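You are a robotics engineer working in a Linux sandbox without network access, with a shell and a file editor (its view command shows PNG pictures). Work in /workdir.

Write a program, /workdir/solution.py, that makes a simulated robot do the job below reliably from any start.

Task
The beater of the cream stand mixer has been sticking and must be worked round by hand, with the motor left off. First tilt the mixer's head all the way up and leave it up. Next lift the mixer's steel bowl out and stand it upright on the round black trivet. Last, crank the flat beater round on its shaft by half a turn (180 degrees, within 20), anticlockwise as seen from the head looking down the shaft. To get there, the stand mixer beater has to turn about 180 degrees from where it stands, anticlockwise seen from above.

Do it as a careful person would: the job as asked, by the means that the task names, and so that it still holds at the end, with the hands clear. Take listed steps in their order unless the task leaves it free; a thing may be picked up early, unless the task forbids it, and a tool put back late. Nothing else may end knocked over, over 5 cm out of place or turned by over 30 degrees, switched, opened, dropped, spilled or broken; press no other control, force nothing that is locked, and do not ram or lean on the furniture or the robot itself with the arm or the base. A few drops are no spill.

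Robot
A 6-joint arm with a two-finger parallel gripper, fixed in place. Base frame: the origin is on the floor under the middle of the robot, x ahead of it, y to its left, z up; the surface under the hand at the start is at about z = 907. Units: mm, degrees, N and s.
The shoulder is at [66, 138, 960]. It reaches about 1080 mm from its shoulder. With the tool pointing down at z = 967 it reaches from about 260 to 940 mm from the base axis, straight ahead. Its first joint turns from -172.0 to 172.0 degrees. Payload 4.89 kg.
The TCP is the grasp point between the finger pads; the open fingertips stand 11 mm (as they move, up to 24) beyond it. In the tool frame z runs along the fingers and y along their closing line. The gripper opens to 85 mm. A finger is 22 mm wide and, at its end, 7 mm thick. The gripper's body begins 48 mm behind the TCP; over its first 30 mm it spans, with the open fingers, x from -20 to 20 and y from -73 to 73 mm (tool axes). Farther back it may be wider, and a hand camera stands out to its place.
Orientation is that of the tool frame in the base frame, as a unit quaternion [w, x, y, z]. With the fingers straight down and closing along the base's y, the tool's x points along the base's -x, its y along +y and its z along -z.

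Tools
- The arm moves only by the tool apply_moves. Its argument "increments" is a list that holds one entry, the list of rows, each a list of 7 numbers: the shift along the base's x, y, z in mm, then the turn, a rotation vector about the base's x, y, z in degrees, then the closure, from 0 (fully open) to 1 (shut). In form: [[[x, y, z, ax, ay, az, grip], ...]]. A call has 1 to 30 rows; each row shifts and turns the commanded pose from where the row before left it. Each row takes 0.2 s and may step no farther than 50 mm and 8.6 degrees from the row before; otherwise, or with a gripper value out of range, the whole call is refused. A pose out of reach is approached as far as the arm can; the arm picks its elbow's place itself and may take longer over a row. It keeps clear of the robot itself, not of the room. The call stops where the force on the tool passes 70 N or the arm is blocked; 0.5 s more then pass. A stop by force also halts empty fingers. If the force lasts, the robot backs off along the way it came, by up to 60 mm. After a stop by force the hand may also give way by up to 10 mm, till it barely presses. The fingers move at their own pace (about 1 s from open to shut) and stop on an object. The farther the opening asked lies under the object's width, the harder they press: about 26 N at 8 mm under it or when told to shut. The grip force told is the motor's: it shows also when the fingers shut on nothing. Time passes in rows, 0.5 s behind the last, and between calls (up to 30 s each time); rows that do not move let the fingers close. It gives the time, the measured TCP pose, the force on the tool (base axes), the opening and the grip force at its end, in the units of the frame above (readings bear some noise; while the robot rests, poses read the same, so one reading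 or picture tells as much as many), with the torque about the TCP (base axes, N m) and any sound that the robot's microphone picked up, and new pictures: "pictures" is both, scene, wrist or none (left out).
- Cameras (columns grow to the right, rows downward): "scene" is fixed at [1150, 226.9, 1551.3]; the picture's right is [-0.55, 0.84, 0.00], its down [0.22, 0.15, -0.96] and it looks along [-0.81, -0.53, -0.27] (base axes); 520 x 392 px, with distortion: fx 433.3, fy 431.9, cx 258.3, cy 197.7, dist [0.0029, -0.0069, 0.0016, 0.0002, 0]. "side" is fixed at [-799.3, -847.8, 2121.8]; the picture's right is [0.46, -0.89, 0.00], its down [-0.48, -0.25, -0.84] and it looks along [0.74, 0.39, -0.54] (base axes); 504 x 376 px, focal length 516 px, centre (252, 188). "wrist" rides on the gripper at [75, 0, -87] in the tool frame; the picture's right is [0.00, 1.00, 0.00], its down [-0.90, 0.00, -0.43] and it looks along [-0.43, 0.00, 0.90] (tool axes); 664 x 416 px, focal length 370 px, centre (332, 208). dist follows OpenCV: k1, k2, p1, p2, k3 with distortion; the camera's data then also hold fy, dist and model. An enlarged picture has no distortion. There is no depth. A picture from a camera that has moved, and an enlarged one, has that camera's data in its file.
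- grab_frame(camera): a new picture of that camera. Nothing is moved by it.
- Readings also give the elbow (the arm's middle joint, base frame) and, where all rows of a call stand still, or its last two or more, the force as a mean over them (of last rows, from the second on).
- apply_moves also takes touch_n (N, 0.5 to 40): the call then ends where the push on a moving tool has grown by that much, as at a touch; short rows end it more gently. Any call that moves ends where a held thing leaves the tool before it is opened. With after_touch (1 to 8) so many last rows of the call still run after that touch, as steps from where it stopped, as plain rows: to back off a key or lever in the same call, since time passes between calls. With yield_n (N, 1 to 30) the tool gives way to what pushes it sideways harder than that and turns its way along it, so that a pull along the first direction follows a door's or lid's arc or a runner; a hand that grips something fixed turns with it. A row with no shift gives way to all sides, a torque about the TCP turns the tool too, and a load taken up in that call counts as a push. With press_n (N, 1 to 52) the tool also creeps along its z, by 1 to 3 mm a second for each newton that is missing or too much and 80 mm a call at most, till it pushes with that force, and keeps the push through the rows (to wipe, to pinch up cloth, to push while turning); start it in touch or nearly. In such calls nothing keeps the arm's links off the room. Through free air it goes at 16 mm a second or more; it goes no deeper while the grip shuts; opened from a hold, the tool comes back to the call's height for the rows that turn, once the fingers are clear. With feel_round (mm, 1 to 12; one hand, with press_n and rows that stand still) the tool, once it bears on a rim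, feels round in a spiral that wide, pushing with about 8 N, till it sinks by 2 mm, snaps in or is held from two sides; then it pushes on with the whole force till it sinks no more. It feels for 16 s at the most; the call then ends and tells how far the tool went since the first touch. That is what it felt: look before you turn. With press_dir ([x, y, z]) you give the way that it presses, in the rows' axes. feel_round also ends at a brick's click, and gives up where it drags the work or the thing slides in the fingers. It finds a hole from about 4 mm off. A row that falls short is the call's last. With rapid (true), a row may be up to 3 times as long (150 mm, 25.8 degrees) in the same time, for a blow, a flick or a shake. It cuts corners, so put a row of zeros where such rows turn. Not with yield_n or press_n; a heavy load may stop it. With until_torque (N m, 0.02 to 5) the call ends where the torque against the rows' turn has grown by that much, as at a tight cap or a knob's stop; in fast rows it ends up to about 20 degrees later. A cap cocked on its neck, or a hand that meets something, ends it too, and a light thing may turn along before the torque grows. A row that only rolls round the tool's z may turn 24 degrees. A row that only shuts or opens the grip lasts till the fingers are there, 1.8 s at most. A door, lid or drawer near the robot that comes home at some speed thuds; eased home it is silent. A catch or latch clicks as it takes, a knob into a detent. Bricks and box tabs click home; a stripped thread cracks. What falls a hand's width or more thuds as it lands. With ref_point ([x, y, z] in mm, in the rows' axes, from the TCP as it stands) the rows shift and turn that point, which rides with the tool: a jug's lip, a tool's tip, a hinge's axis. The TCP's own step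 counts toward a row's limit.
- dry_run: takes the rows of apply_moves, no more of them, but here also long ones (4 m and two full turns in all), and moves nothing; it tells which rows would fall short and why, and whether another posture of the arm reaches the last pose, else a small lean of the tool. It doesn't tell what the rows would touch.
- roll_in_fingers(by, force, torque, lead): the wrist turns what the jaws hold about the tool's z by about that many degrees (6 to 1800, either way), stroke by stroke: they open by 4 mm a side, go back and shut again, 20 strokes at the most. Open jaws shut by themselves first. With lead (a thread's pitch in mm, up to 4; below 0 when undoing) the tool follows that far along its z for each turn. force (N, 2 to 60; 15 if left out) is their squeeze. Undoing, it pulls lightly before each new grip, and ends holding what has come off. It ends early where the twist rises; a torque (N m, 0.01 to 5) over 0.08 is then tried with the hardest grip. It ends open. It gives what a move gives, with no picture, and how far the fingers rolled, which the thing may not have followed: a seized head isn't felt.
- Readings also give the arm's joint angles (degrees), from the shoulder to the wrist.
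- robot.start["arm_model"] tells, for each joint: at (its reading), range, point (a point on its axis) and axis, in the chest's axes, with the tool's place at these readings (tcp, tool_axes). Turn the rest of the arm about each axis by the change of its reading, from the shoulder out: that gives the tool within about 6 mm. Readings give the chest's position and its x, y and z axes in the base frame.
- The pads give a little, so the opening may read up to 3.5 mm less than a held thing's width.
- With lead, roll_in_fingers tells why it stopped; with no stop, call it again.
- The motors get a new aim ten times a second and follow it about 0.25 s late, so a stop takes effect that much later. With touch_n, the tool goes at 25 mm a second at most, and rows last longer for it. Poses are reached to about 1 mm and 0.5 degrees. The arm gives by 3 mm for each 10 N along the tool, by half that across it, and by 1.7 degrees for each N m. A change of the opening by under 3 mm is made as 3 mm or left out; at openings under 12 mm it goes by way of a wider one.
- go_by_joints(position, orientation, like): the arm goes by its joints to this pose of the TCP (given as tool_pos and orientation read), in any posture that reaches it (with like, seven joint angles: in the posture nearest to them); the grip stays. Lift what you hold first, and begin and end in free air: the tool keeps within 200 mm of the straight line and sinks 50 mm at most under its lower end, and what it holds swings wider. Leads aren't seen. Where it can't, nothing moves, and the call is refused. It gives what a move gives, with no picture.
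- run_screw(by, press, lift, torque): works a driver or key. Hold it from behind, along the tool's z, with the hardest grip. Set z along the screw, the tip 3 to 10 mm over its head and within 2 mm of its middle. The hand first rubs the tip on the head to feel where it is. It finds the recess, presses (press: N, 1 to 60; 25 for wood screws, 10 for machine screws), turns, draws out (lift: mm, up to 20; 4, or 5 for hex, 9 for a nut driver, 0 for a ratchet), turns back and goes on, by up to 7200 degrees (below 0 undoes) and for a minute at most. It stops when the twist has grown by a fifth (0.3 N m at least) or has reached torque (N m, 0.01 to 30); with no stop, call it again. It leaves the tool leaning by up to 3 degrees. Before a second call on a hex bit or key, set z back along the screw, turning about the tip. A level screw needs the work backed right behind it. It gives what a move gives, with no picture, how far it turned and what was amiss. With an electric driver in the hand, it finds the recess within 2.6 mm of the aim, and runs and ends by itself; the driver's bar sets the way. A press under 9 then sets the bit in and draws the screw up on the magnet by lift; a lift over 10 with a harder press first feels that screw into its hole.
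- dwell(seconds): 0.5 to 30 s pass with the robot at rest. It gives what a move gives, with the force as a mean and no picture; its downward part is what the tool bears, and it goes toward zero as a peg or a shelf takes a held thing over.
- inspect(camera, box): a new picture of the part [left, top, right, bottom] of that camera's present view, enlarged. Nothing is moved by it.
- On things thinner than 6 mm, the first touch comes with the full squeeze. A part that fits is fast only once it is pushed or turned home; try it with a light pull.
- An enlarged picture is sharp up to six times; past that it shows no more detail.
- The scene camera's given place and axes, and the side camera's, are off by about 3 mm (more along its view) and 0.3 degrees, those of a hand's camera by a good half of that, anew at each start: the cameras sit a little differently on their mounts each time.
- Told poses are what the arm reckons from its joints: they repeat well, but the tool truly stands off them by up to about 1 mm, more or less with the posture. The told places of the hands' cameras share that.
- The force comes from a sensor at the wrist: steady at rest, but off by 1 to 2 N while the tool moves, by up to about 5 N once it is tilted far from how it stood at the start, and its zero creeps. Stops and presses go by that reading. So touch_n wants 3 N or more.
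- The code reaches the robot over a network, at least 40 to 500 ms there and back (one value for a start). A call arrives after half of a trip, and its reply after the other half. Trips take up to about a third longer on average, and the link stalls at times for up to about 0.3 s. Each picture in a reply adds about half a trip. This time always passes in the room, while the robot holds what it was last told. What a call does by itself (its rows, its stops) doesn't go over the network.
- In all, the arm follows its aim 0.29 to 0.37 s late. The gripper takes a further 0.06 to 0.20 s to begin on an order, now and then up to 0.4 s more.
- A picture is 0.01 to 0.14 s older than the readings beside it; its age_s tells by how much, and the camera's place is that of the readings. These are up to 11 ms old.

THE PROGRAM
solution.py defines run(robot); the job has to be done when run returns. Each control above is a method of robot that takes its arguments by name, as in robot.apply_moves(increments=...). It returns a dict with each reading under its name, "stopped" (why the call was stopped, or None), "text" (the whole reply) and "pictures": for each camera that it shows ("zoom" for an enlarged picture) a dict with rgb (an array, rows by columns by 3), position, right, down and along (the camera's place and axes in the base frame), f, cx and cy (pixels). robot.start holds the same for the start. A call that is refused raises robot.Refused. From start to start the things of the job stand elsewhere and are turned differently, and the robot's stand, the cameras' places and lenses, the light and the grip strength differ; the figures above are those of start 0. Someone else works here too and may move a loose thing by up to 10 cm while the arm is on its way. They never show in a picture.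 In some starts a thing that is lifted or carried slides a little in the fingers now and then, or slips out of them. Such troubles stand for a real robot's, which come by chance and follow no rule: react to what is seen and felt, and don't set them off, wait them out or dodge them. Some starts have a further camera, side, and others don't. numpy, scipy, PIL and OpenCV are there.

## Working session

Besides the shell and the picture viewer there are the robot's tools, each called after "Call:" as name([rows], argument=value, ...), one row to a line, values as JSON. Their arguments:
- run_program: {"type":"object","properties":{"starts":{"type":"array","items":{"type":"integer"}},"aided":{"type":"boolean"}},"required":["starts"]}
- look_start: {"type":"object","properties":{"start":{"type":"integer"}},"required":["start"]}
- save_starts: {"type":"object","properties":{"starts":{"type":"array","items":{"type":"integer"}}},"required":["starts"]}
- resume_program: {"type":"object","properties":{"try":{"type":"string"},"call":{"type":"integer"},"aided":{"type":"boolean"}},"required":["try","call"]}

Start 0 reads:
time_s: 0.0
tool_pos: [511.2, 114.8, 1229.8]
orientation: [0.001, 0.0, 1.0, 0.0]
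wrist_force: [0.0, 0.0, 0.0]
ft_torque: [0.0, 0.0, 0.0]
gripper_width: 85.1
finger_force: 0.0
joint angles: [-2.4, -5.0, 0.0, 82.0, 77.1, 90.0, -2.5]
elbow: [23.9, 8.7, 1383.2]
chest position: [-0.0, 0.2, 959.9]
chest axes: [[1.0, 0.0, 0.0], [0.0, 1.0, 0.0], [0.0, 0.0, 1.0]]
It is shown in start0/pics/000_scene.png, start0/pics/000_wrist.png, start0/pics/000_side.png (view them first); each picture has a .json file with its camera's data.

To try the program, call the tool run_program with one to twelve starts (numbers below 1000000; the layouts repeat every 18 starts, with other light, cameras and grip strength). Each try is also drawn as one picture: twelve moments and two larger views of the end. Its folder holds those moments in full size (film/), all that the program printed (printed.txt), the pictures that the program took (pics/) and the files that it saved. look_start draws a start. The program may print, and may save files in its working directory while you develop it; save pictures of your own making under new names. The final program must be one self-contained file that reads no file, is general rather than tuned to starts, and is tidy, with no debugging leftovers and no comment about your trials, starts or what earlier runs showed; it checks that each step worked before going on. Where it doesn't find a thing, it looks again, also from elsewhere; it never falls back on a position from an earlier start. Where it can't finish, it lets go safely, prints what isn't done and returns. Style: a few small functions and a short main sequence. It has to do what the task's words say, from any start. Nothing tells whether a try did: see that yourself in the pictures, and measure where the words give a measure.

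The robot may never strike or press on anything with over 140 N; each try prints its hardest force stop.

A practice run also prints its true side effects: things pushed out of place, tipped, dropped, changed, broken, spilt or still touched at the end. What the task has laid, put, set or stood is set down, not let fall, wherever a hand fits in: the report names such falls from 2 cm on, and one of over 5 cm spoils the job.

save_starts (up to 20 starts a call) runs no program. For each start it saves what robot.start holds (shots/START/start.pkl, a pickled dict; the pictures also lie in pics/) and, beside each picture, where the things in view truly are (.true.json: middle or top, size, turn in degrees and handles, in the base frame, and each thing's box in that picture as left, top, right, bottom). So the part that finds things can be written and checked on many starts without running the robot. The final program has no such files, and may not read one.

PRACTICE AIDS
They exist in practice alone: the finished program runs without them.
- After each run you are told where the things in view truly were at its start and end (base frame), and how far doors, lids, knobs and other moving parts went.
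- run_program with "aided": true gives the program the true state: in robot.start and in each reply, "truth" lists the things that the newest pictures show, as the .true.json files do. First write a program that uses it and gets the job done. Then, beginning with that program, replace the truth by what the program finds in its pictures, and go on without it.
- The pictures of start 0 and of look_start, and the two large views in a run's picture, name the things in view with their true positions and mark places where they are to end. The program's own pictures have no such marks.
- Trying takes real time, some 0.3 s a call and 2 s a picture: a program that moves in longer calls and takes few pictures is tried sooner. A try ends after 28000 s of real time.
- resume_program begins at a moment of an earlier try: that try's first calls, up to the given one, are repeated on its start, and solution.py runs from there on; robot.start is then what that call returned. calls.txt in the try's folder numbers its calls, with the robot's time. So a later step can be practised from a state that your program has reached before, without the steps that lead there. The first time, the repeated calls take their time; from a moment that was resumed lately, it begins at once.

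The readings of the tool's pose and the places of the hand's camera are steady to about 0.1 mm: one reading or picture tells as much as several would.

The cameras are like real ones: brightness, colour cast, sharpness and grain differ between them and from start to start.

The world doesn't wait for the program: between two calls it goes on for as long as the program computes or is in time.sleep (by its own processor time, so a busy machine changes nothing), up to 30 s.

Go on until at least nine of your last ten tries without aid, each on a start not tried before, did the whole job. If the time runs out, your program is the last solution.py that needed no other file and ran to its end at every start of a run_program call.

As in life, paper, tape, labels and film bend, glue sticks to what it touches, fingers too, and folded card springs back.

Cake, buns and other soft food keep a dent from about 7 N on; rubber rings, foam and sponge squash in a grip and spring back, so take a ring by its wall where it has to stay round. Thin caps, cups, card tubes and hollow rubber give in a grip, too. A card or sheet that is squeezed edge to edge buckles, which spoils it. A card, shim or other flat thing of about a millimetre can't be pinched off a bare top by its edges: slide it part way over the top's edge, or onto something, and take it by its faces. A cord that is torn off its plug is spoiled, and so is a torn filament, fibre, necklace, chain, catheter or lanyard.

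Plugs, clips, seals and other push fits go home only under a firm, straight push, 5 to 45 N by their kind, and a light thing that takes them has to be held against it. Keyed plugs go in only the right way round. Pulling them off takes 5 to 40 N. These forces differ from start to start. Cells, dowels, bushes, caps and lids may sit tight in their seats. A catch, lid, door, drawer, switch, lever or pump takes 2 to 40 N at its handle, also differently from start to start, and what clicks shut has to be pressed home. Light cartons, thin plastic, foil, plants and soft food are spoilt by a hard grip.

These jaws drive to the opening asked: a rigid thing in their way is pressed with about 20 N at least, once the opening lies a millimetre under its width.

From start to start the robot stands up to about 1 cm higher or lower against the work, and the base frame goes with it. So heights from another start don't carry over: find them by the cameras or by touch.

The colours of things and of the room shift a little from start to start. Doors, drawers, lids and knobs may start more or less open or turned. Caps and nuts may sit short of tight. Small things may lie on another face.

```bash
cd /workdir; ls -laR . | head -50; cat start0/pics/*.json; nproc; python3 -c "import cv2, scipy, numpy; print(cv2.__version__, scipy.__version__, numpy.__version__)"
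```

```text
.:
total 16
drwxr-xr-x  4 agent agent 4096 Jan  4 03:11 .
drwxr-xr-x 22 root  root  4096 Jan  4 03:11 ..
drwxr-xr-x  2 agent agent 4096 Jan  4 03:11 pics
drwxr-xr-x  3 agent agent 4096 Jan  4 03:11 start0

./pics:
total 8
drwxr-xr-x 2 agent agent 4096 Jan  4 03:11 .
drwxr-xr-x 4 agent agent 4096 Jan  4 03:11 ..

./start0:
total 12
drwxr-xr-x 3 agent agent 4096 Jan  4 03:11 .
drwxr-xr-x 4 agent agent 4096 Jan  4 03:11 ..
drwxr-xr-x 2 agent agent 4096 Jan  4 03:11 pics

./start0/pics:
total 1068
drwxr-xr-x 2 agent agent   4096 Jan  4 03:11 .
drwxr-xr-x 3 agent agent   4096 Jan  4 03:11 ..
-rw-r--r-- 1 agent agent    274 Jan  1  1970 000_scene.json
-rw-r--r-- 1 agent agent 308350 Jan  1  1970 000_scene.png
-rw-r--r-- 1 agent agent    198 Jan  1  1970 000_side.json
-rw-r--r-- 1 agent agent 327473 Jan  1  1970 000_side.png
-rw-r--r-- 1 agent agent    193 Jan  1  1970 000_wrist.json
-rw-r--r-- 1 agent agent 430119 Jan  1  1970 000_wrist.png
{"position": [1150.0, 226.9, 1551.3], "right": [-0.547, 0.8371, 0.0], "down": [0.2221, 0.1451, -0.9642], "along": [-0.8071, -0.5274, -0.2653], "f": 433.3, "cx": 258.3, "cy": 197.7, "fy": 431.9, "dist": [0.0029, -0.0069, 0.0016, 0.0002, 0], "model": "radial", "age_s": 0.036}{"position": [-799.3, -847.8, 2121.8], "right": [0.4607, -0.8875, 0.0], "down": [-0.4836, -0.2511, -0.8385], "along": [0.7442, 0.3863, -0.5449], "f": 516.5, "cx": 252.0, "cy": 188.0, "age_s": 0.041}{"position": [436.1, 114.8, 1316.1], "right": [-0.0002, 1.0, -0.0006], "down": [0.902, 0.0005, 0.4318], "along": [0.4318, -0.0005, -0.902], "f": 370.2, "cx": 332.0, "cy": 208.0, "age_s": 0.049}2
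4.12.0 1.16.1 2.3.5
```

View /workdir/start0/pics/000_scene.png

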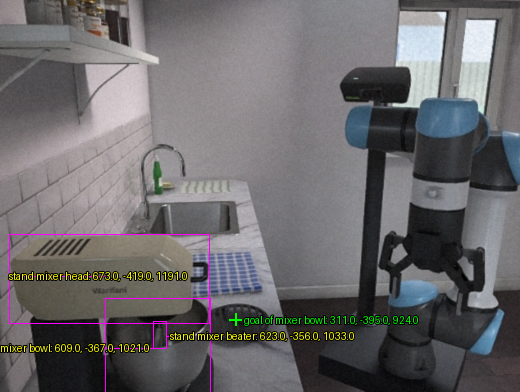

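View /workdir/start0/pics/000_wrist.png

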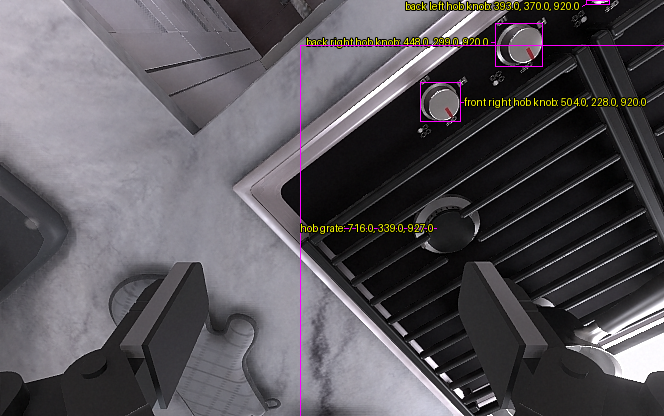

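View /workdir/start0/pics/000_side.png

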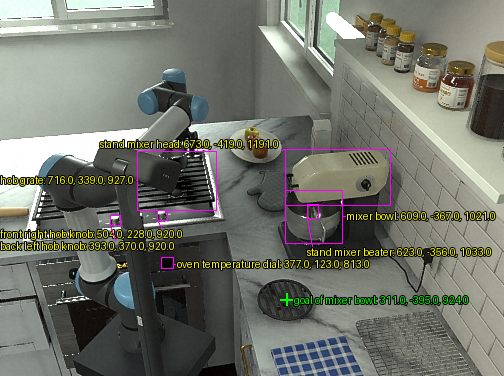

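Call:
save_starts(starts=[0,1,2,3,4,5,6,7,8,9,10,11,12,13,14,15,16,17])

```text
shots/0: start.pkl, pics/000_scene.true.json, pics/000_wrist.true.json, pics/000_side.true.json
shots/1: start.pkl, pics/000_scene.true.json, pics/000_wrist.true.json, pics/000_side.true.json
shots/2: start.pkl, pics/000_scene.true.json, pics/000_wrist.true.json, pics/000_side.true.json
shots/3: start.pkl, pics/000_scene.true.json, pics/000_wrist.true.json, pics/000_side.true.json
shots/4: start.pkl, pics/000_scene.true.json, pics/000_wrist.true.json, pics/000_side.true.json
shots/5: start.pkl, pics/000_scene.true.json, pics/000_wrist.true.json, pics/000_side.true.json
shots/6: start.pkl, pics/000_scene.true.json, pics/000_wrist.true.json, pics/000_side.true.json
shots/7: start.pkl, pics/000_scene.true.json, pics/000_wrist.true.json, pics/000_side.true.json
shots/8: start.pkl, pics/000_scene.true.json, pics/000_wrist.true.json, pics/000_side.true.json
shots/9: start.pkl, pics/000_scene.true.json, pics/000_wrist.true.json, pics/000_side.true.json
shots/10: start.pkl, pics/000_scene.true.json, pics/000_wrist.true.json, pics/000_side.true.json
shots/11: start.pkl, pics/000_scene.true.json, pics/000_wrist.true.json, pics/000_side.true.json
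shots/12: start.pkl, pics/000_scene.true.json, pics/000_wrist.true.json, pics/000_side.true.json
shots/13: start.pkl, pics/000_scene.true.json, pics/000_wrist.true.json, pics/000_side.true.json
shots/14: start.pkl, pics/000_scene.true.json, pics/000_wrist.true.json, pics/000_side.true.json
shots/15: start.pkl, pics/000_scene.true.json, pics/000_wrist.true.json, pics/000_side.true.json
shots/16: start.pkl, pics/000_scene.true.json, pics/000_wrist.true.json, pics/000_side.true.json
shots/17: start.pkl, pics/000_scene.true.json, pics/000_wrist.true.json, pics/000_side.true.json
```

```bash
cd /workdir; ls shots/0 shots/0/pics; cat shots/0/pics/*.true.json; python3 -c "
import pickle
s=pickle.load(open('shots/0/start.pkl','rb'))
for k,v in s.items():
    if k=='pictures':
        for c,p in v.items(): print(c,{a:(b.shape if a=='rgb' else b) for a,b in p.items()})
    else: print(k,v)
"
```

```text
shots/0:
pics
start.pkl

shots/0/pics:
000_scene.json
000_scene.png
000_scene.true.json
000_side.json
000_side.png
000_side.true.json
000_wrist.json
000_wrist.png
000_wrist.true.json
{"time_s": 0.0, "things": [{"name": "stand mixer head", "centre": [673.0, -419.0, 1191.0], "handles": [[563.0, -280.0, 1194.0]], "moves": "turns", "axis": [0.79, 0.62, 0.0], "pivot": [750.0, -517.0, 1138.0], "now": -0.0, "shut_open": [0.0, 50.0], "box": [9, 234, 209, 323]}, {"name": "mixer bowl", "centre": [609.0, -367.0, 1021.0], "size": [237.0, 200.0, 150.0], "yaw": -142.0, "tilt": 0, "foot_top_z": [946.0, 1096.0], "handles": [[521.0, -436.0, 1046.0]], "box": [105, 298, 210, 398]}, {"name": "trivet", "top": [311.0, -395.0, 924.0], "size": [122.0, 122.0], "yaw": -140.0}, {"name": "stand mixer beater", "centre": [623.0, -356.0, 1033.0], "moves": "turns", "axis": [0.0, 0.0, 1.0], "pivot": [623.0, -356.0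, 1094.0], "now": 0.0, "shut_open": [0.0, 180.0], "box": [153, 321, 166, 348]}, {"name": "front right hob knob", "centre": [504.0, 228.0, 920.0], "handles": [[504.0, 228.0, 924.0]], "moves": "turns", "axis": [0.0, 0.0, 1.0], "pivot": [504.0, 228.0, 907.0], "now": 0.0, "shut_open": [0.0, 180.0]}, {"name": "back right hob knob", "centre": [448.0, 299.0, 920.0], "handles": [[448.0, 299.0, 924.0]], "moves": "turns", "axis": [0.0, 0.0, 1.0], "pivot": [448.0, 299.0, 907.0], "now": 0.0, "shut_open": [0.0, 180.0]}, {"name": "back left hob knob", "centre": [393.0, 370.0, 920.0], "handles": [[393.0, 370.0, 924.0]], "moves": "turns", "axis": [0.0, 0.0, 1.0], "pivot": [393.0, 370.0, 907.0], "now": 0.0, "shut_open": [0.0, 180.0]}, {"name": "hob grate", "centre": [716.0, 339.0, 927.0], "size": [352.0, 411.0, 38.0], "yaw": -52.0, "tilt": 0, "foot_top_z": [907.0, 946.0]}, {"name": "oven temperature dial", "centre": [377.0, 123.0, 813.0], "handles": [[376.0, 122.0, 813.0]], "moves": "turns", "axis": [0.79, 0.62, 0.0], "pivot": [386.0, 130.0, 813.0], "now": 0.0, "shut_open": [0.0, 260.0]}]}{"time_s": 0.0, "things": [{"name": "stand mixer head", "centre": [673.0, -419.0, 1191.0], "handles": [[563.0, -280.0, 1194.0]], "moves": "turns", "axis": [0.79, 0.62, 0.0], "pivot": [750.0, -517.0, 1138.0], "now": -0.0, "shut_open": [0.0, 50.0], "box": [285, 149, 390, 205]}, {"name": "mixer bowl", "centre": [609.0, -367.0, 1021.0], "size": [237.0, 200.0, 150.0], "yaw": -142.0, "tilt": 0, "foot_top_z": [946.0, 1096.0], "handles": [[521.0, -436.0, 1046.0]], "box": [285, 190, 342, 243]}, {"name": "trivet", "top": [311.0, -395.0, 924.0], "size": [122.0, 122.0], "yaw": -140.0}, {"name": "stand mixer beater", "centre": [623.0, -356.0, 1033.0], "moves": "turns", "axis": [0.0, 0.0, 1.0], "pivot": [623.0, -356.0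, 1094.0], "now": 0.0, "shut_open": [0.0, 180.0], "box": [307, 204, 318, 218]}, {"name": "front right hob knob", "centre": [504.0, 228.0, 920.0], "handles": [[504.0, 228.0, 924.0]], "moves": "turns", "axis": [0.0, 0.0, 1.0], "pivot": [504.0, 228.0, 907.0], "now": 0.0, "shut_open": [0.0, 180.0], "box": [157, 210, 167, 220]}, {"name": "back right hob knob", "centre": [448.0, 299.0, 920.0], "handles": [[448.0, 299.0, 924.0]], "moves": "turns", "axis": [0.0, 0.0, 1.0], "pivot": [448.0, 299.0, 907.0], "now": 0.0, "shut_open": [0.0, 180.0]}, {"name": "back left hob knob", "centre": [393.0, 370.0, 920.0], "handles": [[393.0, 370.0, 924.0]], "moves": "turns", "axis": [0.0, 0.0, 1.0], "pivot": [393.0, 370.0, 907.0], "now": 0.0, "shut_open": [0.0, 180.0], "box": [110, 215, 120, 225]}, {"name": "hob grate", "centre": [716.0, 339.0, 927.0], "size": [352.0, 411.0, 38.0], "yaw": -52.0, "tilt": 0, "foot_top_z": [907.0, 946.0], "box": [137, 151, 216, 210]}, {"name": "oven temperature dial", "centre": [377.0, 123.0, 813.0], "handles": [[376.0, 122.0, 813.0]], "moves": "turns", "axis": [0.79, 0.62, 0.0], "pivot": [386.0, 130.0, 813.0], "now": 0.0, "shut_open": [0.0, 260.0], "box": [161, 257, 173, 268]}]}{"time_s": 0.0, "things": [{"name": "stand mixer head", "centre": [673.0, -419.0, 1191.0], "handles": [[563.0, -280.0, 1194.0]], "moves": "turns", "axis": [0.79, 0.62, 0.0], "pivot": [750.0, -517.0, 1138.0], "now": -0.0, "shut_open": [0.0, 50.0]}, {"name": "mixer bowl", "centre": [609.0, -367.0, 1021.0], "size": [237.0, 200.0, 150.0], "yaw": -142.0, "tilt": 0, "foot_top_z": [946.0, 1096.0], "handles": [[521.0, -436.0, 1046.0]]}, {"name": "trivet", "top": [311.0, -395.0, 924.0], "size": [122.0, 122.0], "yaw": -140.0}, {"name": "stand mixer beater", "centre": [623.0, -356.0, 1033.0], "moves":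 "turns", "axis": [0.0, 0.0, 1.0], "pivot": [623.0, -356.0, 1094.0], "now": 0.0, "shut_open": [0.0, 180.0]}, {"name": "front right hob knob", "centre": [504.0, 228.0, 920.0], "handles": [[504.0, 228.0, 924.0]], "moves": "turns", "axis": [0.0, 0.0, 1.0], "pivot": [504.0, 228.0, 907.0], "now": 0.0, "shut_open": [0.0, 180.0], "box": [420, 82, 460, 121]}, {"name": "back right hob knob", "centre": [448.0, 299.0, 920.0], "handles": [[448.0, 299.0, 924.0]], "moves": "turns", "axis": [0.0, 0.0, 1.0], "pivot": [448.0, 299.0, 907.0], "now": 0.0, "shut_open": [0.0, 180.0], "box": [495, 23, 542, 66]}, {"name": "back left hob knob", "centre": [393.0, 370.0, 920.0], "handles": [[393.0, 370.0, 924.0]], "moves": "turns", "axis": [0.0, 0.0, 1.0], "pivot": [393.0, 370.0, 907.0], "now": 0.0, "shut_open": [0.0, 180.0], "box": [586, 0, 609, 4]}, {"name": "hob grate", "centre": [716.0, 339.0, 927.0], "size": [352.0, 411.0, 38.0], "yaw": -52.0, "tilt": 0, "foot_top_z": [907.0, 946.0], "box": [300, 45, 664, 416]}, {"name": "oven temperature dial", "centre": [377.0, 123.0, 813.0], "handles": [[376.0, 122.0, 813.0]], "moves": "turns", "axis": [0.79, 0.62, 0.0], "pivot": [386.0, 130.0, 813.0], "now": 0.0, "shut_open": [0.0, 260.0]}]}stopped None
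text time_s: 0.0
tool_pos: [511.2, 114.8, 1229.8]
orientation: [0.001, 0.0, 1.0, 0.0]
wrist_force: [0.0, 0.0, 0.0]
ft_torque: [0.0, 0.0, 0.0]
gripper_width: 85.1
finger_force: 0.0
joint angles: [-2.4, -5.0, 0.0, 82.0, 77.1, 90.0, -2.5]
elbow: [23.9, 8.7, 1383.2]
chest position: [-0.0, 0.2, 959.9]
chest axes: [[1.0, 0.0, 0.0], [0.0, 1.0, 0.0], [0.0, 0.0, 1.0]]
time_s 0.0
tool_pos [511.2, 114.8, 1229.8]
orientation [0.001, 0.0, 1.0, 0.0]
wrist_force [0.0, 0.0, 0.0]
ft_torque [0.0, 0.0, 0.0]
gripper_width 85.1
finger_force 0.0
joint angles [-2.4, -5.0, 0.0, 82.0, 77.1, 90.0, -2.5]
elbow [23.9, 8.7, 1383.2]
chest position [-0.0, 0.2, 959.9]
chest axes [[1.0, 0.0, 0.0], [0.0, 1.0, 0.0], [0.0, 0.0, 1.0]]
scene {'position': array([1150. ,  226.9, 1551.3]), 'right': array([-0.547 ,  0.8371,  0.    ]), 'down': array([ 0.2221,  0.1451, -0.9642]), 'along': array([-0.8071, -0.5274, -0.2653]), 'f': 433.3, 'cx': 258.3, 'cy': 197.7, 'fy': 431.9, 'dist': array([ 0.0029, -0.0069,  0.0016,  0.0002,  0.    ]), 'model': 'radial', 'age_s': 0.036, 'rgb': (392, 520, 3)}
wrist {'position': array([ 436.1,  114.8, 1316.1]), 'right': array([-2.e-04,  1.e+00, -6.e-04]), 'down': array([9.020e-01, 5.000e-04, 4.318e-01]), 'along': array([ 4.318e-01, -5.000e-04, -9.020e-01]), 'f': 370.2, 'cx': 332.0, 'cy': 208.0, 'age_s': 0.049, 'rgb': (416, 664, 3)}
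side {'position': array([-799.3, -847.8, 2121.8]), 'right': array([ 0.4607, -0.8875,  0.    ]), 'down': array([-0.4836, -0.2511, -0.8385]), 'along': array([ 0.7442,  0.3863, -0.5449]), 'f': 516.5, 'cx': 252.0, 'cy': 188.0, 'age_s': 0.041, 'rgb': (376, 504, 3)}
arm_model {'at': [-2.44, -4.95, 0.0, 81.96, 77.14, 89.99, -2.48], 'range': [[-170.0, 170.0], [-95.0, 112.0], [0.0, 0.0], [2.0, 164.0], [-66.0, 273.0], [-170.0, 170.0], [-175.0, 175.0]], 'point': [[60.0, 0.0, 0.0], [65.9, 137.9, 0.0], [65.9, 137.9, 0.0], [23.6, 8.6, 423.4], [405.2, -7.7, 511.6], [410.6, 119.2, 511.6], [510.8, 114.9, 411.8]], 'axis': [[0.0, 0.0, 1.0], [0.0426, 0.9991, 0.0], [0.0, 0.0, 0.0], [0.0426, 0.9991, 0.0], [-0.0426, -0.9991, 0.0], [-0.9991, 0.0426, -0.0024], [0.0024, 0.0001, -1.0]], 'slides': [False, False, False, False, False, False, False], 'tcp': [511.1, 114.9, 269.8], 'tool_axes': [[-1.0, -0.0008, -0.0024], [-0.0008, 1.0, 0.0001], [0.0024, 0.0001, -1.0]]}
```

```bash
cd /workdir; cat > dump.py <<'E'
import pickle, json, glob, numpy as np, cv2
ims={'scene':[],'wrist':[],'side':[]}
for i in range(18):
    s=pickle.load(open(f'shots/{i}/start.pkl','rb'))
    t=json.load(open(f'shots/{i}/pics/000_scene.true.json'))['things']
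    d={x['name']:x for x in t}
    print(i,'tool',s['tool_pos'],s['orientation'],s['joint angles'],s['chest position'], list(s['pictures']))
    for n in ['stand mixer head','mixer bowl','trivet','stand mixer beater']:
        print('    ',n,{k:v for k,v in d.get(n,{}).items() if k not in('name','moves','shut_open')})
    print('    ',[n for n in d])
    for c,p in s['pictures'].items():
        print('    ',c,p['position'],p['along'],p['f'],p['rgb'].shape,p.get('model'),p.get('dist'))
        im=cv2.resize(p['rgb'][:,:,::-1].copy(),(500,376)); cv2.putText(im,str(i),(5,25),0,0.9,(0,255,255),2)
        ims[c].append(im)
for c,l in ims.items():
    while len(l)%3: l.append(l[0]*0)
    for h in range(0,len(l),9):
        ll=l[h:h+9]
        cv2.imwrite(f'm_{c}_{h//9}.png',np.vstack([np.hstack(ll[i:i+3]) for i in range(0,len(ll),3)]))
E
python3 dump.py
```

```text
0 tool [511.2, 114.8, 1229.8] [0.001, 0.0, 1.0, 0.0] [-2.4, -5.0, 0.0, 82.0, 77.1, 90.0, -2.5] [-0.0, 0.2, 959.9] ['scene', 'wrist', 'side']
     stand mixer head {'centre': [673.0, -419.0, 1191.0], 'handles': [[563.0, -280.0, 1194.0]], 'axis': [0.79, 0.62, 0.0], 'pivot': [750.0, -517.0, 1138.0], 'now': -0.0, 'box': [9, 234, 209, 323]}
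     mixer bowl {'centre': [609.0, -367.0, 1021.0], 'size': [237.0, 200.0, 150.0], 'yaw': -142.0, 'tilt': 0, 'foot_top_z': [946.0, 1096.0], 'handles': [[521.0, -436.0, 1046.0]], 'box': [105, 298, 210, 398]}
     trivet {'top': [311.0, -395.0, 924.0], 'size': [122.0, 122.0], 'yaw': -140.0}
     stand mixer beater {'centre': [623.0, -356.0, 1033.0], 'axis': [0.0, 0.0, 1.0], 'pivot': [623.0, -356.0, 1094.0], 'now': 0.0, 'box': [153, 321, 166, 348]}
     ['stand mixer head', 'mixer bowl', 'trivet', 'stand mixer beater', 'front right hob knob', 'back right hob knob', 'back left hob knob', 'hob grate', 'oven temperature dial']
     scene [1150.   226.9 1551.3] [-0.8071 -0.5274 -0.2653] 433.3 (392, 520, 3) radial [ 0.0029 -0.0069  0.0016  0.0002  0.    ]
     wrist [ 436.1  114.8 1316.1] [ 4.318e-01 -5.000e-04 -9.020e-01] 370.2 (416, 664, 3) None None
     side [-799.3 -847.8 2121.8] [ 0.7442  0.3863 -0.5449] 516.5 (376, 504, 3) None None
1 tool [361.9, 140.5, 1470.9] [0.0, 0.0, 1.0, 0.0] [1.2, -1.3, 0.0, 34.5, 33.2, 90.0, 1.2] [0.1, -0.1, 960.0] ['scene', 'wrist', 'side']
     stand mixer head {'centre': [752.0, -261.0, 1196.0], 'handles': [[617.0, -148.0, 1199.0]], 'axis': [0.64, 0.77, 0.0], 'pivot': [847.0, -341.0, 1143.0], 'now': -0.0, 'box': [139, 178, 224, 271]}
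     mixer bowl {'centre': [678.0, -224.0, 1026.0], 'size': [237.0, 200.0, 150.0], 'yaw': -130.0, 'tilt': 0, 'foot_top_z': [951.0, 1101.0], 'handles': [[607.0, -309.0, 1051.0]], 'box': [150, 254, 243, 330]}
     trivet {'top': [368.0, -314.0, 929.0], 'size': [122.0, 122.0], 'yaw': 83.0}
     stand mixer beater {'centre': [690.0, -210.0, 1038.0], 'axis': [0.0, 0.0, 1.0], 'pivot': [690.0, -210.0, 1099.0], 'now': 0.0, 'box': [171, 271, 216, 289]}
     ['stand mixer head', 'mixer bowl', 'trivet', 'stand mixer beater']
     scene [ 212.   569.  1615.3] [ 0.3407 -0.8734 -0.3479] 419.8 (392, 520, 3) radial [ 0.0029 -0.0069  0.0016  0.0002  0.    ]
     wrist [ 286.9  140.5 1557.6] [ 0.4312  0.     -0.9023] 370.2 (416, 664, 3) None None
     side [-259.1 -699.4 2119.2] [ 0.5493  0.464  -0.695 ] 460.5 (376, 504, 3) None None
2 tool [387.9, -4.6, 1467.7] [0.0, 0.0, 1.0, 0.0] [-24.9, -2.6, 0.0, 36.6, 33.9, 90.0, -24.9] [-0.0, -0.1, 959.8] ['scene', 'wrist', 'side']
     stand mixer head {'centre': [735.0, -418.0, 1193.0], 'handles': [[616.0, -287.0, 1196.0]], 'axis': [0.74, 0.67, 0.0], 'pivot': [818.0, -510.0, 1140.0], 'now': -0.0, 'box': [297, 151, 412, 212]}
     mixer bowl {'centre': [667.0, -371.0, 1023.0], 'size': [237.0, 200.0, 150.0], 'yaw': -138.0, 'tilt': 0, 'foot_top_z': [948.0, 1098.0], 'handles': [[584.0, -446.0, 1048.0]], 'box': [295, 194, 356, 250]}
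     trivet {'top': [365.0, -430.0, 926.0], 'size': [122.0, 122.0], 'yaw': 76.0}
     stand mixer beater {'centre': [680.0, -358.0, 1035.0], 'axis': [0.0, 0.0, 1.0], 'pivot': [681.0, -358.0, 1096.0], 'now': 0.0, 'box': [317, 210, 331, 227]}
     ['stand mixer head', 'mixer bowl', 'trivet', 'stand mixer beater']
     scene [-138.3 -567.4 1842.6] [ 0.6521  0.3797 -0.6562] 326.1 (392, 520, 3) radial [ 0.0029 -0.0069  0.0016  0.0002  0.    ]
     wrist [ 313.    -4.7 1554.4] [ 4.304e-01 -3.000e-04 -9.026e-01] 370.2 (416, 664, 3) None None
     side [-655.9 -785.1 2339.8] [ 0.6642  0.3393 -0.6661] 516.5 (376, 504, 3) None None
3 tool [174.1, -346.8, 1476.1] [0.0, 0.0, 1.0, 0.0] [-93.3, 4.8, 0.0, 26.6, 31.4, 90.0, -93.3] [0.0, -0.0, 959.8] ['scene', 'wrist', 'side']
     stand mixer head {'centre': [748.0, -309.0, 1202.0], 'handles': [[616.0, -191.0, 1204.0]], 'axis': [0.67, 0.74, 0.0], 'pivot': [840.0, -393.0, 1148.0], 'now': -0.0, 'box': [61, 225, 248, 330]}
     mixer bowl {'centre': [675.0, -269.0, 1032.0], 'size': [237.0, 200.0, 150.0], 'yaw': -132.0, 'tilt': 0, 'foot_top_z': [956.0, 1107.0], 'handles': [[600.0, -352.0, 1056.0]], 'box': [141, 302, 247, 398]}
     trivet {'top': [326.0, -354.0, 934.0], 'size': [122.0, 122.0], 'yaw': 162.0}
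     stand mixer beater {'centre': [687.0, -255.0, 1043.0], 'axis': [0.0, 0.0, 1.0], 'pivot': [688.0, -255.0, 1104.0], 'now': 0.0, 'box': [181, 328, 209, 358]}
     ['stand mixer head', 'mixer bowl', 'trivet', 'stand mixer beater']
     scene [ 879.4  446.6 1614.8] [-0.3965 -0.8571 -0.3289] 438.3 (392, 520, 3) radial [ 0.0029 -0.0069  0.0016  0.0002  0.    ]
     wrist [  99.4 -346.7 1562.8] [ 4.306e-01 -1.000e-04 -9.025e-01] 370.2 (416, 664, 3) None None
     side [  17.7 -733.2 1896.4] [ 0.4779  0.5517 -0.6835] 340.3 (376, 504, 3) None None
4 tool [196.0, -334.7, 1467.4] [-0.001, -0.001, 1.0, 0.001] [-89.6, 2.3, 0.0, 31.7, 33.9, 90.1, -89.7] [-0.0, -0.1, 960.2] ['scene', 'wrist', 'side']
     stand mixer head {'centre': [737.0, -379.0, 1193.0], 'handles': [[616.0, -250.0, 1196.0]], 'axis': [0.73, 0.68, 0.0], 'pivot': [822.0, -470.0, 1140.0], 'now': -0.0, 'box': [282, 151, 413, 216]}
     mixer bowl {'centre': [668.0, -333.0, 1023.0], 'size': [237.0, 200.0, 150.0], 'yaw': -137.0, 'tilt': 0, 'foot_top_z': [948.0, 1098.0], 'handles': [[587.0, -409.0, 1048.0]], 'box': [281, 196, 351, 262]}
     trivet {'top': [399.0, -421.0, 926.0], 'size': [122.0, 122.0], 'yaw': -139.0}
     stand mixer beater {'centre': [681.0, -320.0, 1035.0], 'axis': [0.0, 0.0, 1.0], 'pivot': [682.0, -320.0, 1096.0], 'now': 0.0, 'box': [310, 214, 320, 234]}
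     ['stand mixer head', 'mixer bowl', 'trivet', 'stand mixer beater']
     scene [-233.1 -831.8 2072.5] [ 0.5868  0.4614 -0.6654] 486.6 (392, 520, 3) radial [ 0.0029 -0.0069  0.0016  0.0002  0.    ]
     wrist [ 121.4 -335.2 1554.4] [ 4.280e-01  8.000e-04 -9.038e-01] 370.2 (416, 664, 3) None None
     side [ 373.8  296.1 1838.5] [ 0.1051 -0.791  -0.6027] 478.5 (376, 504, 3) None None
5 tool [212.1, -325.4, 1478.1] [0.003, 0.0, 1.0, -0.001] [-87.1, 4.0, 0.0, 27.0, 31.2, 89.6, -87.1] [-0.0, 0.1, 960.1] ['scene', 'wrist', 'side']
     stand mixer head {'centre': [795.0, -233.0, 1203.0], 'handles': [[657.0, -123.0, 1206.0]], 'axis': [0.63, 0.78, 0.0], 'pivot': [891.0, -312.0, 1150.0], 'now': -0.0, 'box': [66, 234, 262, 325]}
     mixer bowl {'centre': [720.0, -197.0, 1033.0], 'size': [237.0, 200.0, 150.0], 'yaw': -129.0, 'tilt': 0, 'foot_top_z': [958.0, 1108.0], 'handles': [[650.0, -284.0, 1058.0]], 'box': [156, 302, 260, 398]}
     trivet {'top': [438.0, -369.0, 936.0], 'size': [122.0, 122.0], 'yaw': -120.0}
     stand mixer beater {'centre': [732.0, -183.0, 1045.0], 'axis': [0.0, 0.0, 1.0], 'pivot': [732.0, -183.0, 1106.0], 'now': 0.0, 'box': [204, 323, 215, 350]}
     ['stand mixer head', 'mixer bowl', 'trivet', 'stand mixer beater']
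     scene [1085.5  393.2 1496.7] [-0.626  -0.7515 -0.2084] 374.2 (392, 520, 3) radial [ 0.0029 -0.0069  0.0016  0.0002  0.    ]
     wrist [ 136.8 -325.2 1564.4] [ 0.4366 -0.0016 -0.8996] 370.2 (416, 664, 3) None None
     side [-125.  -607.9 2231.2] [ 0.5216  0.3591 -0.7739] 470.7 (376, 504, 3) None None
6 tool [181.8, -342.6, 1479.8] [0.0, 0.0, 1.0, 0.0] [-92.1, 5.5, 0.0, 24.8, 30.3, 90.0, -92.0] [-0.0, -0.0, 960.2] ['scene', 'wrist', 'side']
     stand mixer head {'centre': [694.0, -416.0, 1205.0], 'handles': [[583.0, -278.0, 1207.0]], 'axis': [0.78, 0.63, 0.0], 'pivot': [772.0, -513.0, 1151.0], 'now': -0.0, 'box': [62, 231, 254, 330]}
     mixer bowl {'centre': [629.0, -364.0, 1035.0], 'size': [237.0, 200.0, 150.0], 'yaw': -141.0, 'tilt': 0, 'foot_top_z': [960.0, 1110.0], 'handles': [[542.0, -434.0, 1060.0]], 'box': [148, 302, 252, 398]}
     trivet {'top': [331.0, -415.0, 937.0], 'size': [122.0, 122.0], 'yaw': -73.0}
     stand mixer beater {'centre': [643.0, -353.0, 1047.0], 'axis': [0.0, 0.0, 1.0], 'pivot': [644.0, -353.0, 1107.0], 'now': 0.0, 'box': [192, 327, 212, 357]}
     ['stand mixer head', 'mixer bowl', 'trivet', 'stand mixer beater']
     scene [1034.1  242.3 1601.7] [-0.6408 -0.6993 -0.3168] 423.0 (392, 520, 3) radial [ 0.0029 -0.0069  0.0016  0.0002  0.    ]
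     wrist [ 107.  -342.5 1566.2] [ 4.307e-01 -6.000e-04 -9.025e-01] 370.2 (416, 664, 3) None None
     side [ 603.1 1058.9 2090.3] [-0.0828 -0.8741 -0.4787] 516.5 (376, 504, 3) None None
7 tool [382.0, 64.7, 1472.0] [0.002, 0.001, 1.0, -0.001] [-12.6, -1.9, 0.0, 34.9, 33.2, 90.1, -12.5] [0.0, -0.2, 959.8] ['scene', 'wrist', 'side']
     stand mixer head {'centre': [710.0, -264.0, 1197.0], 'handles': [[572.0, -153.0, 1199.0]], 'axis': [0.63, 0.78, 0.0], 'pivot': [806.0, -342.0, 1143.0], 'now': -0.0, 'box': [35, 234, 232, 325]}
     mixer bowl {'centre': [635.0, -228.0, 1027.0], 'size': [237.0, 200.0, 150.0], 'yaw': -129.0, 'tilt': 0, 'foot_top_z': [951.0, 1102.0], 'handles': [[565.0, -315.0, 1051.0]], 'box': [129, 298, 232, 398]}
     trivet {'top': [328.0, -351.0, 929.0], 'size': [122.0, 122.0], 'yaw': -164.0}
     stand mixer beater {'centre': [647.0, -214.0, 1038.0], 'axis': [0.0, 0.0, 1.0], 'pivot': [647.0, -214.0, 1099.0], 'now': 0.0, 'box': [176, 323, 189, 351]}
     ['stand mixer head', 'mixer bowl', 'trivet', 'stand mixer beater']
     scene [ 988.3  404.6 1540.3] [-0.634  -0.7261 -0.2661] 393.3 (392, 520, 3) radial [ 0.0029 -0.0069  0.0016  0.0002  0.    ]
     wrist [ 306.9   64.9 1558.5] [ 0.4329 -0.0023 -0.9014] 370.2 (416, 664, 3) None None
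     side [-192.6 -632.3 1739. ] [ 0.6529  0.5176 -0.553 ] 312.0 (376, 504, 3) None None
8 tool [380.2, 77.2, 1472.5] [0.0, 0.0, 1.0, 0.0] [-10.5, -1.5, 0.0, 34.2, 32.7, 90.0, -10.5] [-0.0, 0.0, 960.3] ['scene', 'wrist', 'side']
     stand mixer head {'centre': [696.0, -366.0, 1198.0], 'handles': [[583.0, -230.0, 1200.0]], 'axis': [0.77, 0.64, 0.0], 'pivot': [775.0, -462.0, 1144.0], 'now': -0.0, 'box': [26, 224, 209, 330]}
     mixer bowl {'centre': [630.0, -315.0, 1028.0], 'size': [237.0, 200.0, 150.0], 'yaw': -140.0, 'tilt': 0, 'foot_top_z': [953.0, 1103.0], 'handles': [[544.0, -387.0, 1053.0]], 'box': [103, 301, 210, 398]}
     trivet {'top': [271.0, -346.0, 930.0], 'size': [122.0, 122.0], 'yaw': 104.0}
     stand mixer beater {'centre': [644.0, -304.0, 1040.0], 'axis': [0.0, 0.0, 1.0], 'pivot': [644.0, -304.0, 1100.0], 'now': 0.0, 'box': [142, 325, 175, 357]}
     ['stand mixer head', 'mixer bowl', 'trivet', 'stand mixer beater']
     scene [ 861.8  424.6 1613.3] [-0.4959 -0.805  -0.3255] 447.0 (392, 520, 3) radial [ 0.0029 -0.0069  0.0016  0.0002  0.    ]
     wrist [ 305.2   77.  1559.3] [ 0.4305  0.0015 -0.9026] 370.2 (416, 664, 3) None None
     side [-409.2 -772.8 2034.4] [ 0.6353  0.4521 -0.6261] 454.2 (376, 504, 3) None None
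9 tool [384.5, 47.2, 1474.8] [-0.001, 0.0, 1.0, 0.001] [-15.9, -1.2, 0.0, 33.2, 32.0, 89.9, -15.9] [-0.1, 0.0, 960.0] ['scene', 'wrist', 'side']
     stand mixer head {'centre': [713.0, -344.0, 1200.0], 'handles': [[596.0, -211.0, 1203.0]], 'axis': [0.75, 0.66, 0.0], 'pivot': [794.0, -437.0, 1147.0], 'now': -0.0, 'box': [22, 235, 221, 326]}
     mixer bowl {'centre': [645.0, -295.0, 1030.0], 'size': [237.0, 200.0, 150.0], 'yaw': -139.0, 'tilt': 0, 'foot_top_z': [955.0, 1105.0], 'handles': [[561.0, -369.0, 1055.0]], 'box': [117, 297, 221, 396]}
     trivet {'top': [315.0, -343.0, 933.0], 'size': [122.0, 122.0], 'yaw': -147.0}
     stand mixer beater {'centre': [659.0, -283.0, 1042.0], 'axis': [0.0, 0.0, 1.0], 'pivot': [659.0, -283.0, 1103.0], 'now': 0.0, 'box': [163, 324, 180, 354]}
     ['stand mixer head', 'mixer bowl', 'trivet', 'stand mixer beater']
     scene [1050.3  297.6 1596.6] [-0.7038 -0.6286 -0.331 ] 401.6 (392, 520, 3) radial [ 0.0029 -0.0069  0.0016  0.0002  0.    ]
     wrist [ 310.    47.1 1561.4] [ 4.288e-01  2.000e-04 -9.034e-01] 370.2 (416, 664, 3) None None
     side [ -84.  -665.9 1822.6] [ 0.5809  0.5178 -0.628 ] 329.0 (376, 504, 3) None None
10 tool [507.5, 200.0, 1229.8] [0.0, -0.001, 1.0, -0.001] [8.2, -1.5, 0.0, 78.7, 77.2, 90.1, 8.2] [-0.1, -0.1, 960.0] ['scene', 'wrist', 'side']
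     stand mixer head {'centre': [762.0, -290.0, 1196.0], 'handles': [[634.0, -169.0, 1199.0]], 'axis': [0.69, 0.73, 0.0], 'pivot': [853.0, -376.0, 1143.0], 'now': -0.0, 'box': [41, 224, 225, 323]}
     mixer bowl {'centre': [691.0, -248.0, 1026.0], 'size': [237.0, 200.0, 150.0], 'yaw': -133.0, 'tilt': 0, 'foot_top_z': [951.0, 1101.0], 'handles': [[614.0, -329.0, 1051.0]], 'box': [119, 298, 224, 398]}
     trivet {'top': [522.0, -423.0, 929.0], 'size': [122.0, 122.0], 'yaw': -127.0}
     stand mixer beater {'centre': [704.0, -235.0, 1038.0], 'axis': [0.0, 0.0, 1.0], 'pivot': [704.0, -235.0, 1099.0], 'now': 0.0, 'box': [159, 319, 187, 348]}
     ['stand mixer head', 'mixer bowl', 'trivet', 'stand mixer beater', 'front right hob knob', 'back right hob knob', 'oven temperature dial', 'hob grate']
     scene [ 939.2  548.  1589.1] [-0.4636 -0.8382 -0.2873] 465.3 (392, 520, 3) radial [ 0.0029 -0.0069  0.0016  0.0002  0.    ]
     wrist [ 432.5  199.8 1316.3] [ 4.312e-01 -1.000e-04 -9.022e-01] 370.2 (416, 664, 3) None None
     side [-628.1 -945.4 2133.8] [ 0.6909  0.4813 -0.5395] 516.5 (376, 504, 3) None None
11 tool [387.8, -9.0, 1478.2] [0.0, 0.0, 1.0, 0.0] [-25.7, -0.5, 0.0, 31.8, 31.3, 90.0, -25.7] [0.0, 0.1, 960.0] ['scene', 'wrist', 'side']
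     stand mixer head {'centre': [752.0, -366.0, 1203.0], 'handles': [[624.0, -244.0, 1206.0]], 'axis': [0.69, 0.72, 0.0], 'pivot': [841.0, -453.0, 1150.0], 'now': -0.0, 'box': [28, 234, 224, 330]}
     mixer bowl {'centre': [681.0, -324.0, 1033.0], 'size': [237.0, 200.0, 150.0], 'yaw': -134.0, 'tilt': 0, 'foot_top_z': [958.0, 1108.0], 'handles': [[603.0, -404.0, 1058.0]], 'box': [116, 304, 223, 398]}
     trivet {'top': [361.0, -373.0, 936.0], 'size': [122.0, 122.0], 'yaw': 69.0}
     stand mixer beater {'centre': [693.0, -310.0, 1045.0], 'axis': [0.0, 0.0, 1.0], 'pivot': [693.0, -310.0, 1106.0], 'now': 0.0, 'box': [161, 327, 182, 357]}
     ['stand mixer head', 'mixer bowl', 'trivet', 'stand mixer beater']
     scene [1006.3  360.2 1551.1] [-0.5983 -0.7591 -0.2564] 417.6 (392, 520, 3) radial [ 0.0029 -0.0069  0.0016  0.0002  0.    ]
     wrist [ 313.1   -9.  1564.8] [ 4.306e-01  3.000e-04 -9.026e-01] 370.2 (416, 664, 3) None None
     side [-211.6 -576.1 1720.2] [ 0.738   0.4198 -0.5284] 313.1 (376, 504, 3) None None
12 tool [387.4, 21.2, 1476.5] [0.0, 0.0, 1.0, 0.0] [-20.4, -0.9, 0.0, 32.5, 31.7, 90.0, -20.4] [0.1, -0.0, 960.0] ['scene', 'wrist', 'side']
     stand mixer head {'centre': [675.0, -408.0, 1202.0], 'handles': [[560.0, -273.0, 1204.0]], 'axis': [0.76, 0.65, 0.0], 'pivot': [755.0, -502.0, 1148.0], 'now': -0.0, 'box': [33, 222, 215, 330]}
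     mixer bowl {'centre': [609.0, -358.0, 1032.0], 'size': [237.0, 200.0, 150.0], 'yaw': -140.0, 'tilt': 0, 'foot_top_z': [957.0, 1107.0], 'handles': [[524.0, -431.0, 1057.0]], 'box': [108, 302, 215, 398]}
     trivet {'top': [309.0, -371.0, 934.0], 'size': [122.0, 122.0], 'yaw': -132.0}
     stand mixer beater {'centre': [623.0, -346.0, 1044.0], 'axis': [0.0, 0.0, 1.0], 'pivot': [623.0, -346.0, 1104.0], 'now': 0.0, 'box': [147, 325, 180, 357]}
     ['stand mixer head', 'mixer bowl', 'trivet', 'stand mixer beater']
     scene [ 827.2  387.8 1623.9] [-0.4575 -0.8249 -0.3319] 450.5 (392, 520, 3) radial [ 0.0029 -0.0069  0.0016  0.0002  0.    ]
     wrist [ 312.5   21.  1563.2] [ 4.314e-01  3.000e-04 -9.021e-01] 370.2 (416, 664, 3) None None
     side [ -32.2 -659.6 1902.2] [ 0.5236  0.4683 -0.7116] 351.0 (376, 504, 3) None None
13 tool [169.3, -348.6, 1463.2] [-0.001, -0.001, 1.0, 0.001] [-94.0, 2.0, 0.0, 33.1, 35.0, 90.1, -94.1] [-0.0, -0.0, 960.0] ['scene', 'wrist', 'side']
     stand mixer head {'centre': [737.0, -293.0, 1189.0], 'handles': [[609.0, -172.0, 1191.0]], 'axis': [0.69, 0.72, 0.0], 'pivot': [827.0, -379.0, 1135.0], 'now': -0.0, 'box': [74, 224, 252, 328]}
     mixer bowl {'centre': [666.0, -251.0, 1019.0], 'size': [237.0, 200.0, 150.0], 'yaw': -134.0, 'tilt': 0, 'foot_top_z': [944.0, 1094.0], 'handles': [[589.0, -332.0, 1044.0]], 'box': [145, 303, 249, 398]}
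     trivet {'top': [367.0, -322.0, 921.0], 'size': [122.0, 122.0], 'yaw': 156.0}
     stand mixer beater {'centre': [678.0, -238.0, 1030.0], 'axis': [0.0, 0.0, 1.0], 'pivot': [679.0, -238.0, 1091.0], 'now': 0.0, 'box': [183, 324, 214, 354]}
     ['stand mixer head', 'mixer bowl', 'trivet', 'stand mixer beater']
     scene [ 843.7  455.1 1529.7] [-0.3747 -0.8918 -0.2535] 406.3 (392, 520, 3) radial [ 0.0029 -0.0069  0.0016  0.0002  0.    ]
     wrist [  94.7 -349.1 1550.1] [ 0.4274  0.0018 -0.9041] 370.2 (416, 664, 3) None None
     side [ -29.  -599.3 1877.5] [ 0.5828  0.4329 -0.6877] 334.8 (376, 504, 3) None None
14 tool [302.3, -243.3, 1477.8] [0.0, 0.0, 1.0, 0.0] [-68.1, 1.7, 0.0, 29.5, 31.3, 90.0, -68.1] [-0.1, -0.0, 959.9] ['scene', 'wrist', 'side']
     stand mixer head {'centre': [672.0, -401.0, 1203.0], 'handles': [[555.0, -268.0, 1206.0]], 'axis': [0.75, 0.66, 0.0], 'pivot': [753.0, -495.0, 1150.0], 'now': -0.0, 'box': [91, 217, 250, 323]}
     mixer bowl {'centre': [605.0, -353.0, 1033.0], 'size': [237.0, 200.0, 150.0], 'yaw': -139.0, 'tilt': 0, 'foot_top_z': [958.0, 1108.0], 'handles': [[520.0, -426.0, 1058.0]], 'box': [148, 300, 250, 395]}
     trivet {'top': [381.0, -475.0, 936.0], 'size': [122.0, 122.0], 'yaw': -44.0}
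     stand mixer beater {'centre': [618.0, -341.0, 1045.0], 'axis': [0.0, 0.0, 1.0], 'pivot': [618.0, -341.0, 1106.0], 'now': 0.0, 'box': [182, 318, 219, 348]}
     ['stand mixer head', 'mixer bowl', 'trivet', 'stand mixer beater']
     scene [ 729.7  417.9 1587.3] [-0.2868 -0.9108 -0.2969] 430.9 (392, 520, 3) radial [ 0.0029 -0.0069  0.0016  0.0002  0.    ]
     wrist [ 227.5 -243.4 1564.6] [ 4.301e-01 -2.000e-04 -9.028e-01] 370.2 (416, 664, 3) None None
     side [   4.  -665.6 1920.7] [ 0.519   0.4361 -0.7352] 347.2 (376, 504, 3) None None
15 tool [352.4, -163.0, 1488.6] [0.0, 0.0, 1.0, 0.0] [-52.7, 3.0, 0.0, 25.0, 28.0, 90.0, -52.7] [-0.1, 0.1, 960.1] ['scene', 'wrist', 'side']
     stand mixer head {'centre': [755.0, -353.0, 1192.0], 'handles': [[634.0, -224.0, 1194.0]], 'axis': [0.73, 0.68, 0.0], 'pivot': [840.0, -444.0, 1138.0], 'now': -0.0, 'box': [64, 236, 260, 326]}
     mixer bowl {'centre': [686.0, -307.0, 1022.0], 'size': [237.0, 200.0, 150.0], 'yaw': -137.0, 'tilt': 0, 'foot_top_z': [947.0, 1097.0], 'handles': [[605.0, -383.0, 1047.0]], 'box': [154, 305, 259, 398]}
     trivet {'top': [354.0, -395.0, 924.0], 'size': [122.0, 122.0], 'yaw': -131.0}
     stand mixer beater {'centre': [699.0, -294.0, 1033.0], 'axis': [0.0, 0.0, 1.0], 'pivot': [699.0, -294.0, 1094.0], 'now': 0.0, 'box': [202, 325, 214, 351]}
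     ['stand mixer head', 'mixer bowl', 'trivet', 'stand mixer beater']
     scene [1151.6  269.9 1472.2] [-0.7134 -0.6774 -0.1794] 401.1 (392, 520, 3) radial [ 0.0029 -0.0069  0.0016  0.0002  0.    ]
     wrist [ 277.5 -163.2 1575.2] [ 4.295e-01 -8.000e-04 -9.030e-01] 370.2 (416, 664, 3) None None
     side [ 570.9  739.2 1916.9] [-0.0026 -0.8698 -0.4934] 516.5 (376, 504, 3) None None
16 tool [270.2, -279.4, 1473.2] [0.001, -0.001, 1.0, 0.0] [-75.6, 1.5, 0.0, 31.1, 32.6, 89.9, -75.7] [0.1, 0.1, 960.0] ['scene', 'wrist', 'side']
     stand mixer head {'centre': [759.0, -384.0, 1199.0], 'handles': [[634.0, -259.0, 1201.0]], 'axis': [0.71, 0.71, 0.0], 'pivot': [847.0, -472.0, 1145.0], 'now': -0.0, 'box': [78, 212, 231, 318]}
     mixer bowl {'centre': [689.0, -340.0, 1029.0], 'size': [237.0, 200.0, 150.0], 'yaw': -135.0, 'tilt': 0, 'foot_top_z': [954.0, 1104.0], 'handles': [[610.0, -419.0, 1054.0]], 'box': [132, 294, 234, 390]}
     trivet {'top': [530.0, -509.0, 931.0], 'size': [122.0, 122.0], 'yaw': 127.0}
     stand mixer beater {'centre': [702.0, -327.0, 1040.0], 'axis': [0.0, 0.0, 1.0], 'pivot': [702.0, -327.0, 1101.0], 'now': 0.0, 'box': [164, 313, 204, 343]}
     ['stand mixer head', 'mixer bowl', 'trivet', 'stand mixer beater']
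     scene [ 702.3  458.3 1585.4] [-0.1896 -0.9357 -0.2974] 436.0 (392, 520, 3) radial [ 0.0029 -0.0069  0.0016  0.0002  0.    ]
     wrist [ 195.  -279.3 1559.7] [ 0.4319  0.0014 -0.9019] 370.2 (416, 664, 3) None None
     side [ -246.  -1007.6  1874.2] [ 0.6246  0.5924 -0.5089] 466.0 (376, 504, 3) None None
17 tool [387.4, -21.3, 1471.8] [0.001, -0.001, 1.0, 0.0] [-27.8, -1.9, 0.0, 34.9, 33.1, 90.0, -27.9] [0.0, -0.1, 959.8] ['scene', 'wrist', 'side']
     stand mixer head {'centre': [756.0, -321.0, 1197.0], 'handles': [[625.0, -202.0, 1199.0]], 'axis': [0.67, 0.74, 0.0], 'pivot': [848.0, -404.0, 1143.0], 'now': -0.0, 'box': [49, 229, 235, 328]}
     mixer bowl {'centre': [684.0, -280.0, 1027.0], 'size': [237.0, 200.0, 150.0], 'yaw': -132.0, 'tilt': 0, 'foot_top_z': [952.0, 1102.0], 'handles': [[609.0, -363.0, 1052.0]], 'box': [128, 303, 234, 398]}
     trivet {'top': [390.0, -392.0, 929.0], 'size': [122.0, 122.0], 'yaw': 36.0}
     stand mixer beater {'centre': [696.0, -267.0, 1038.0], 'axis': [0.0, 0.0, 1.0], 'pivot': [696.0, -267.0, 1099.0], 'now': 0.0, 'box': [169, 325, 196, 354]}
     ['stand mixer head', 'mixer bowl', 'trivet', 'stand mixer beater']
     scene [ 903.5  447.3 1551.5] [-0.4516 -0.8528 -0.2621] 423.5 (392, 520, 3) radial [ 0.0029 -0.0069  0.0016  0.0002  0.    ]
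     wrist [ 312.6  -21.3 1558.2] [ 0.4322  0.0015 -0.9018] 370.2 (416, 664, 3) None None
     side [ 119.6 -628.1 1967.7] [ 0.4106  0.4673 -0.7829] 351.9 (376, 504, 3) None None
```

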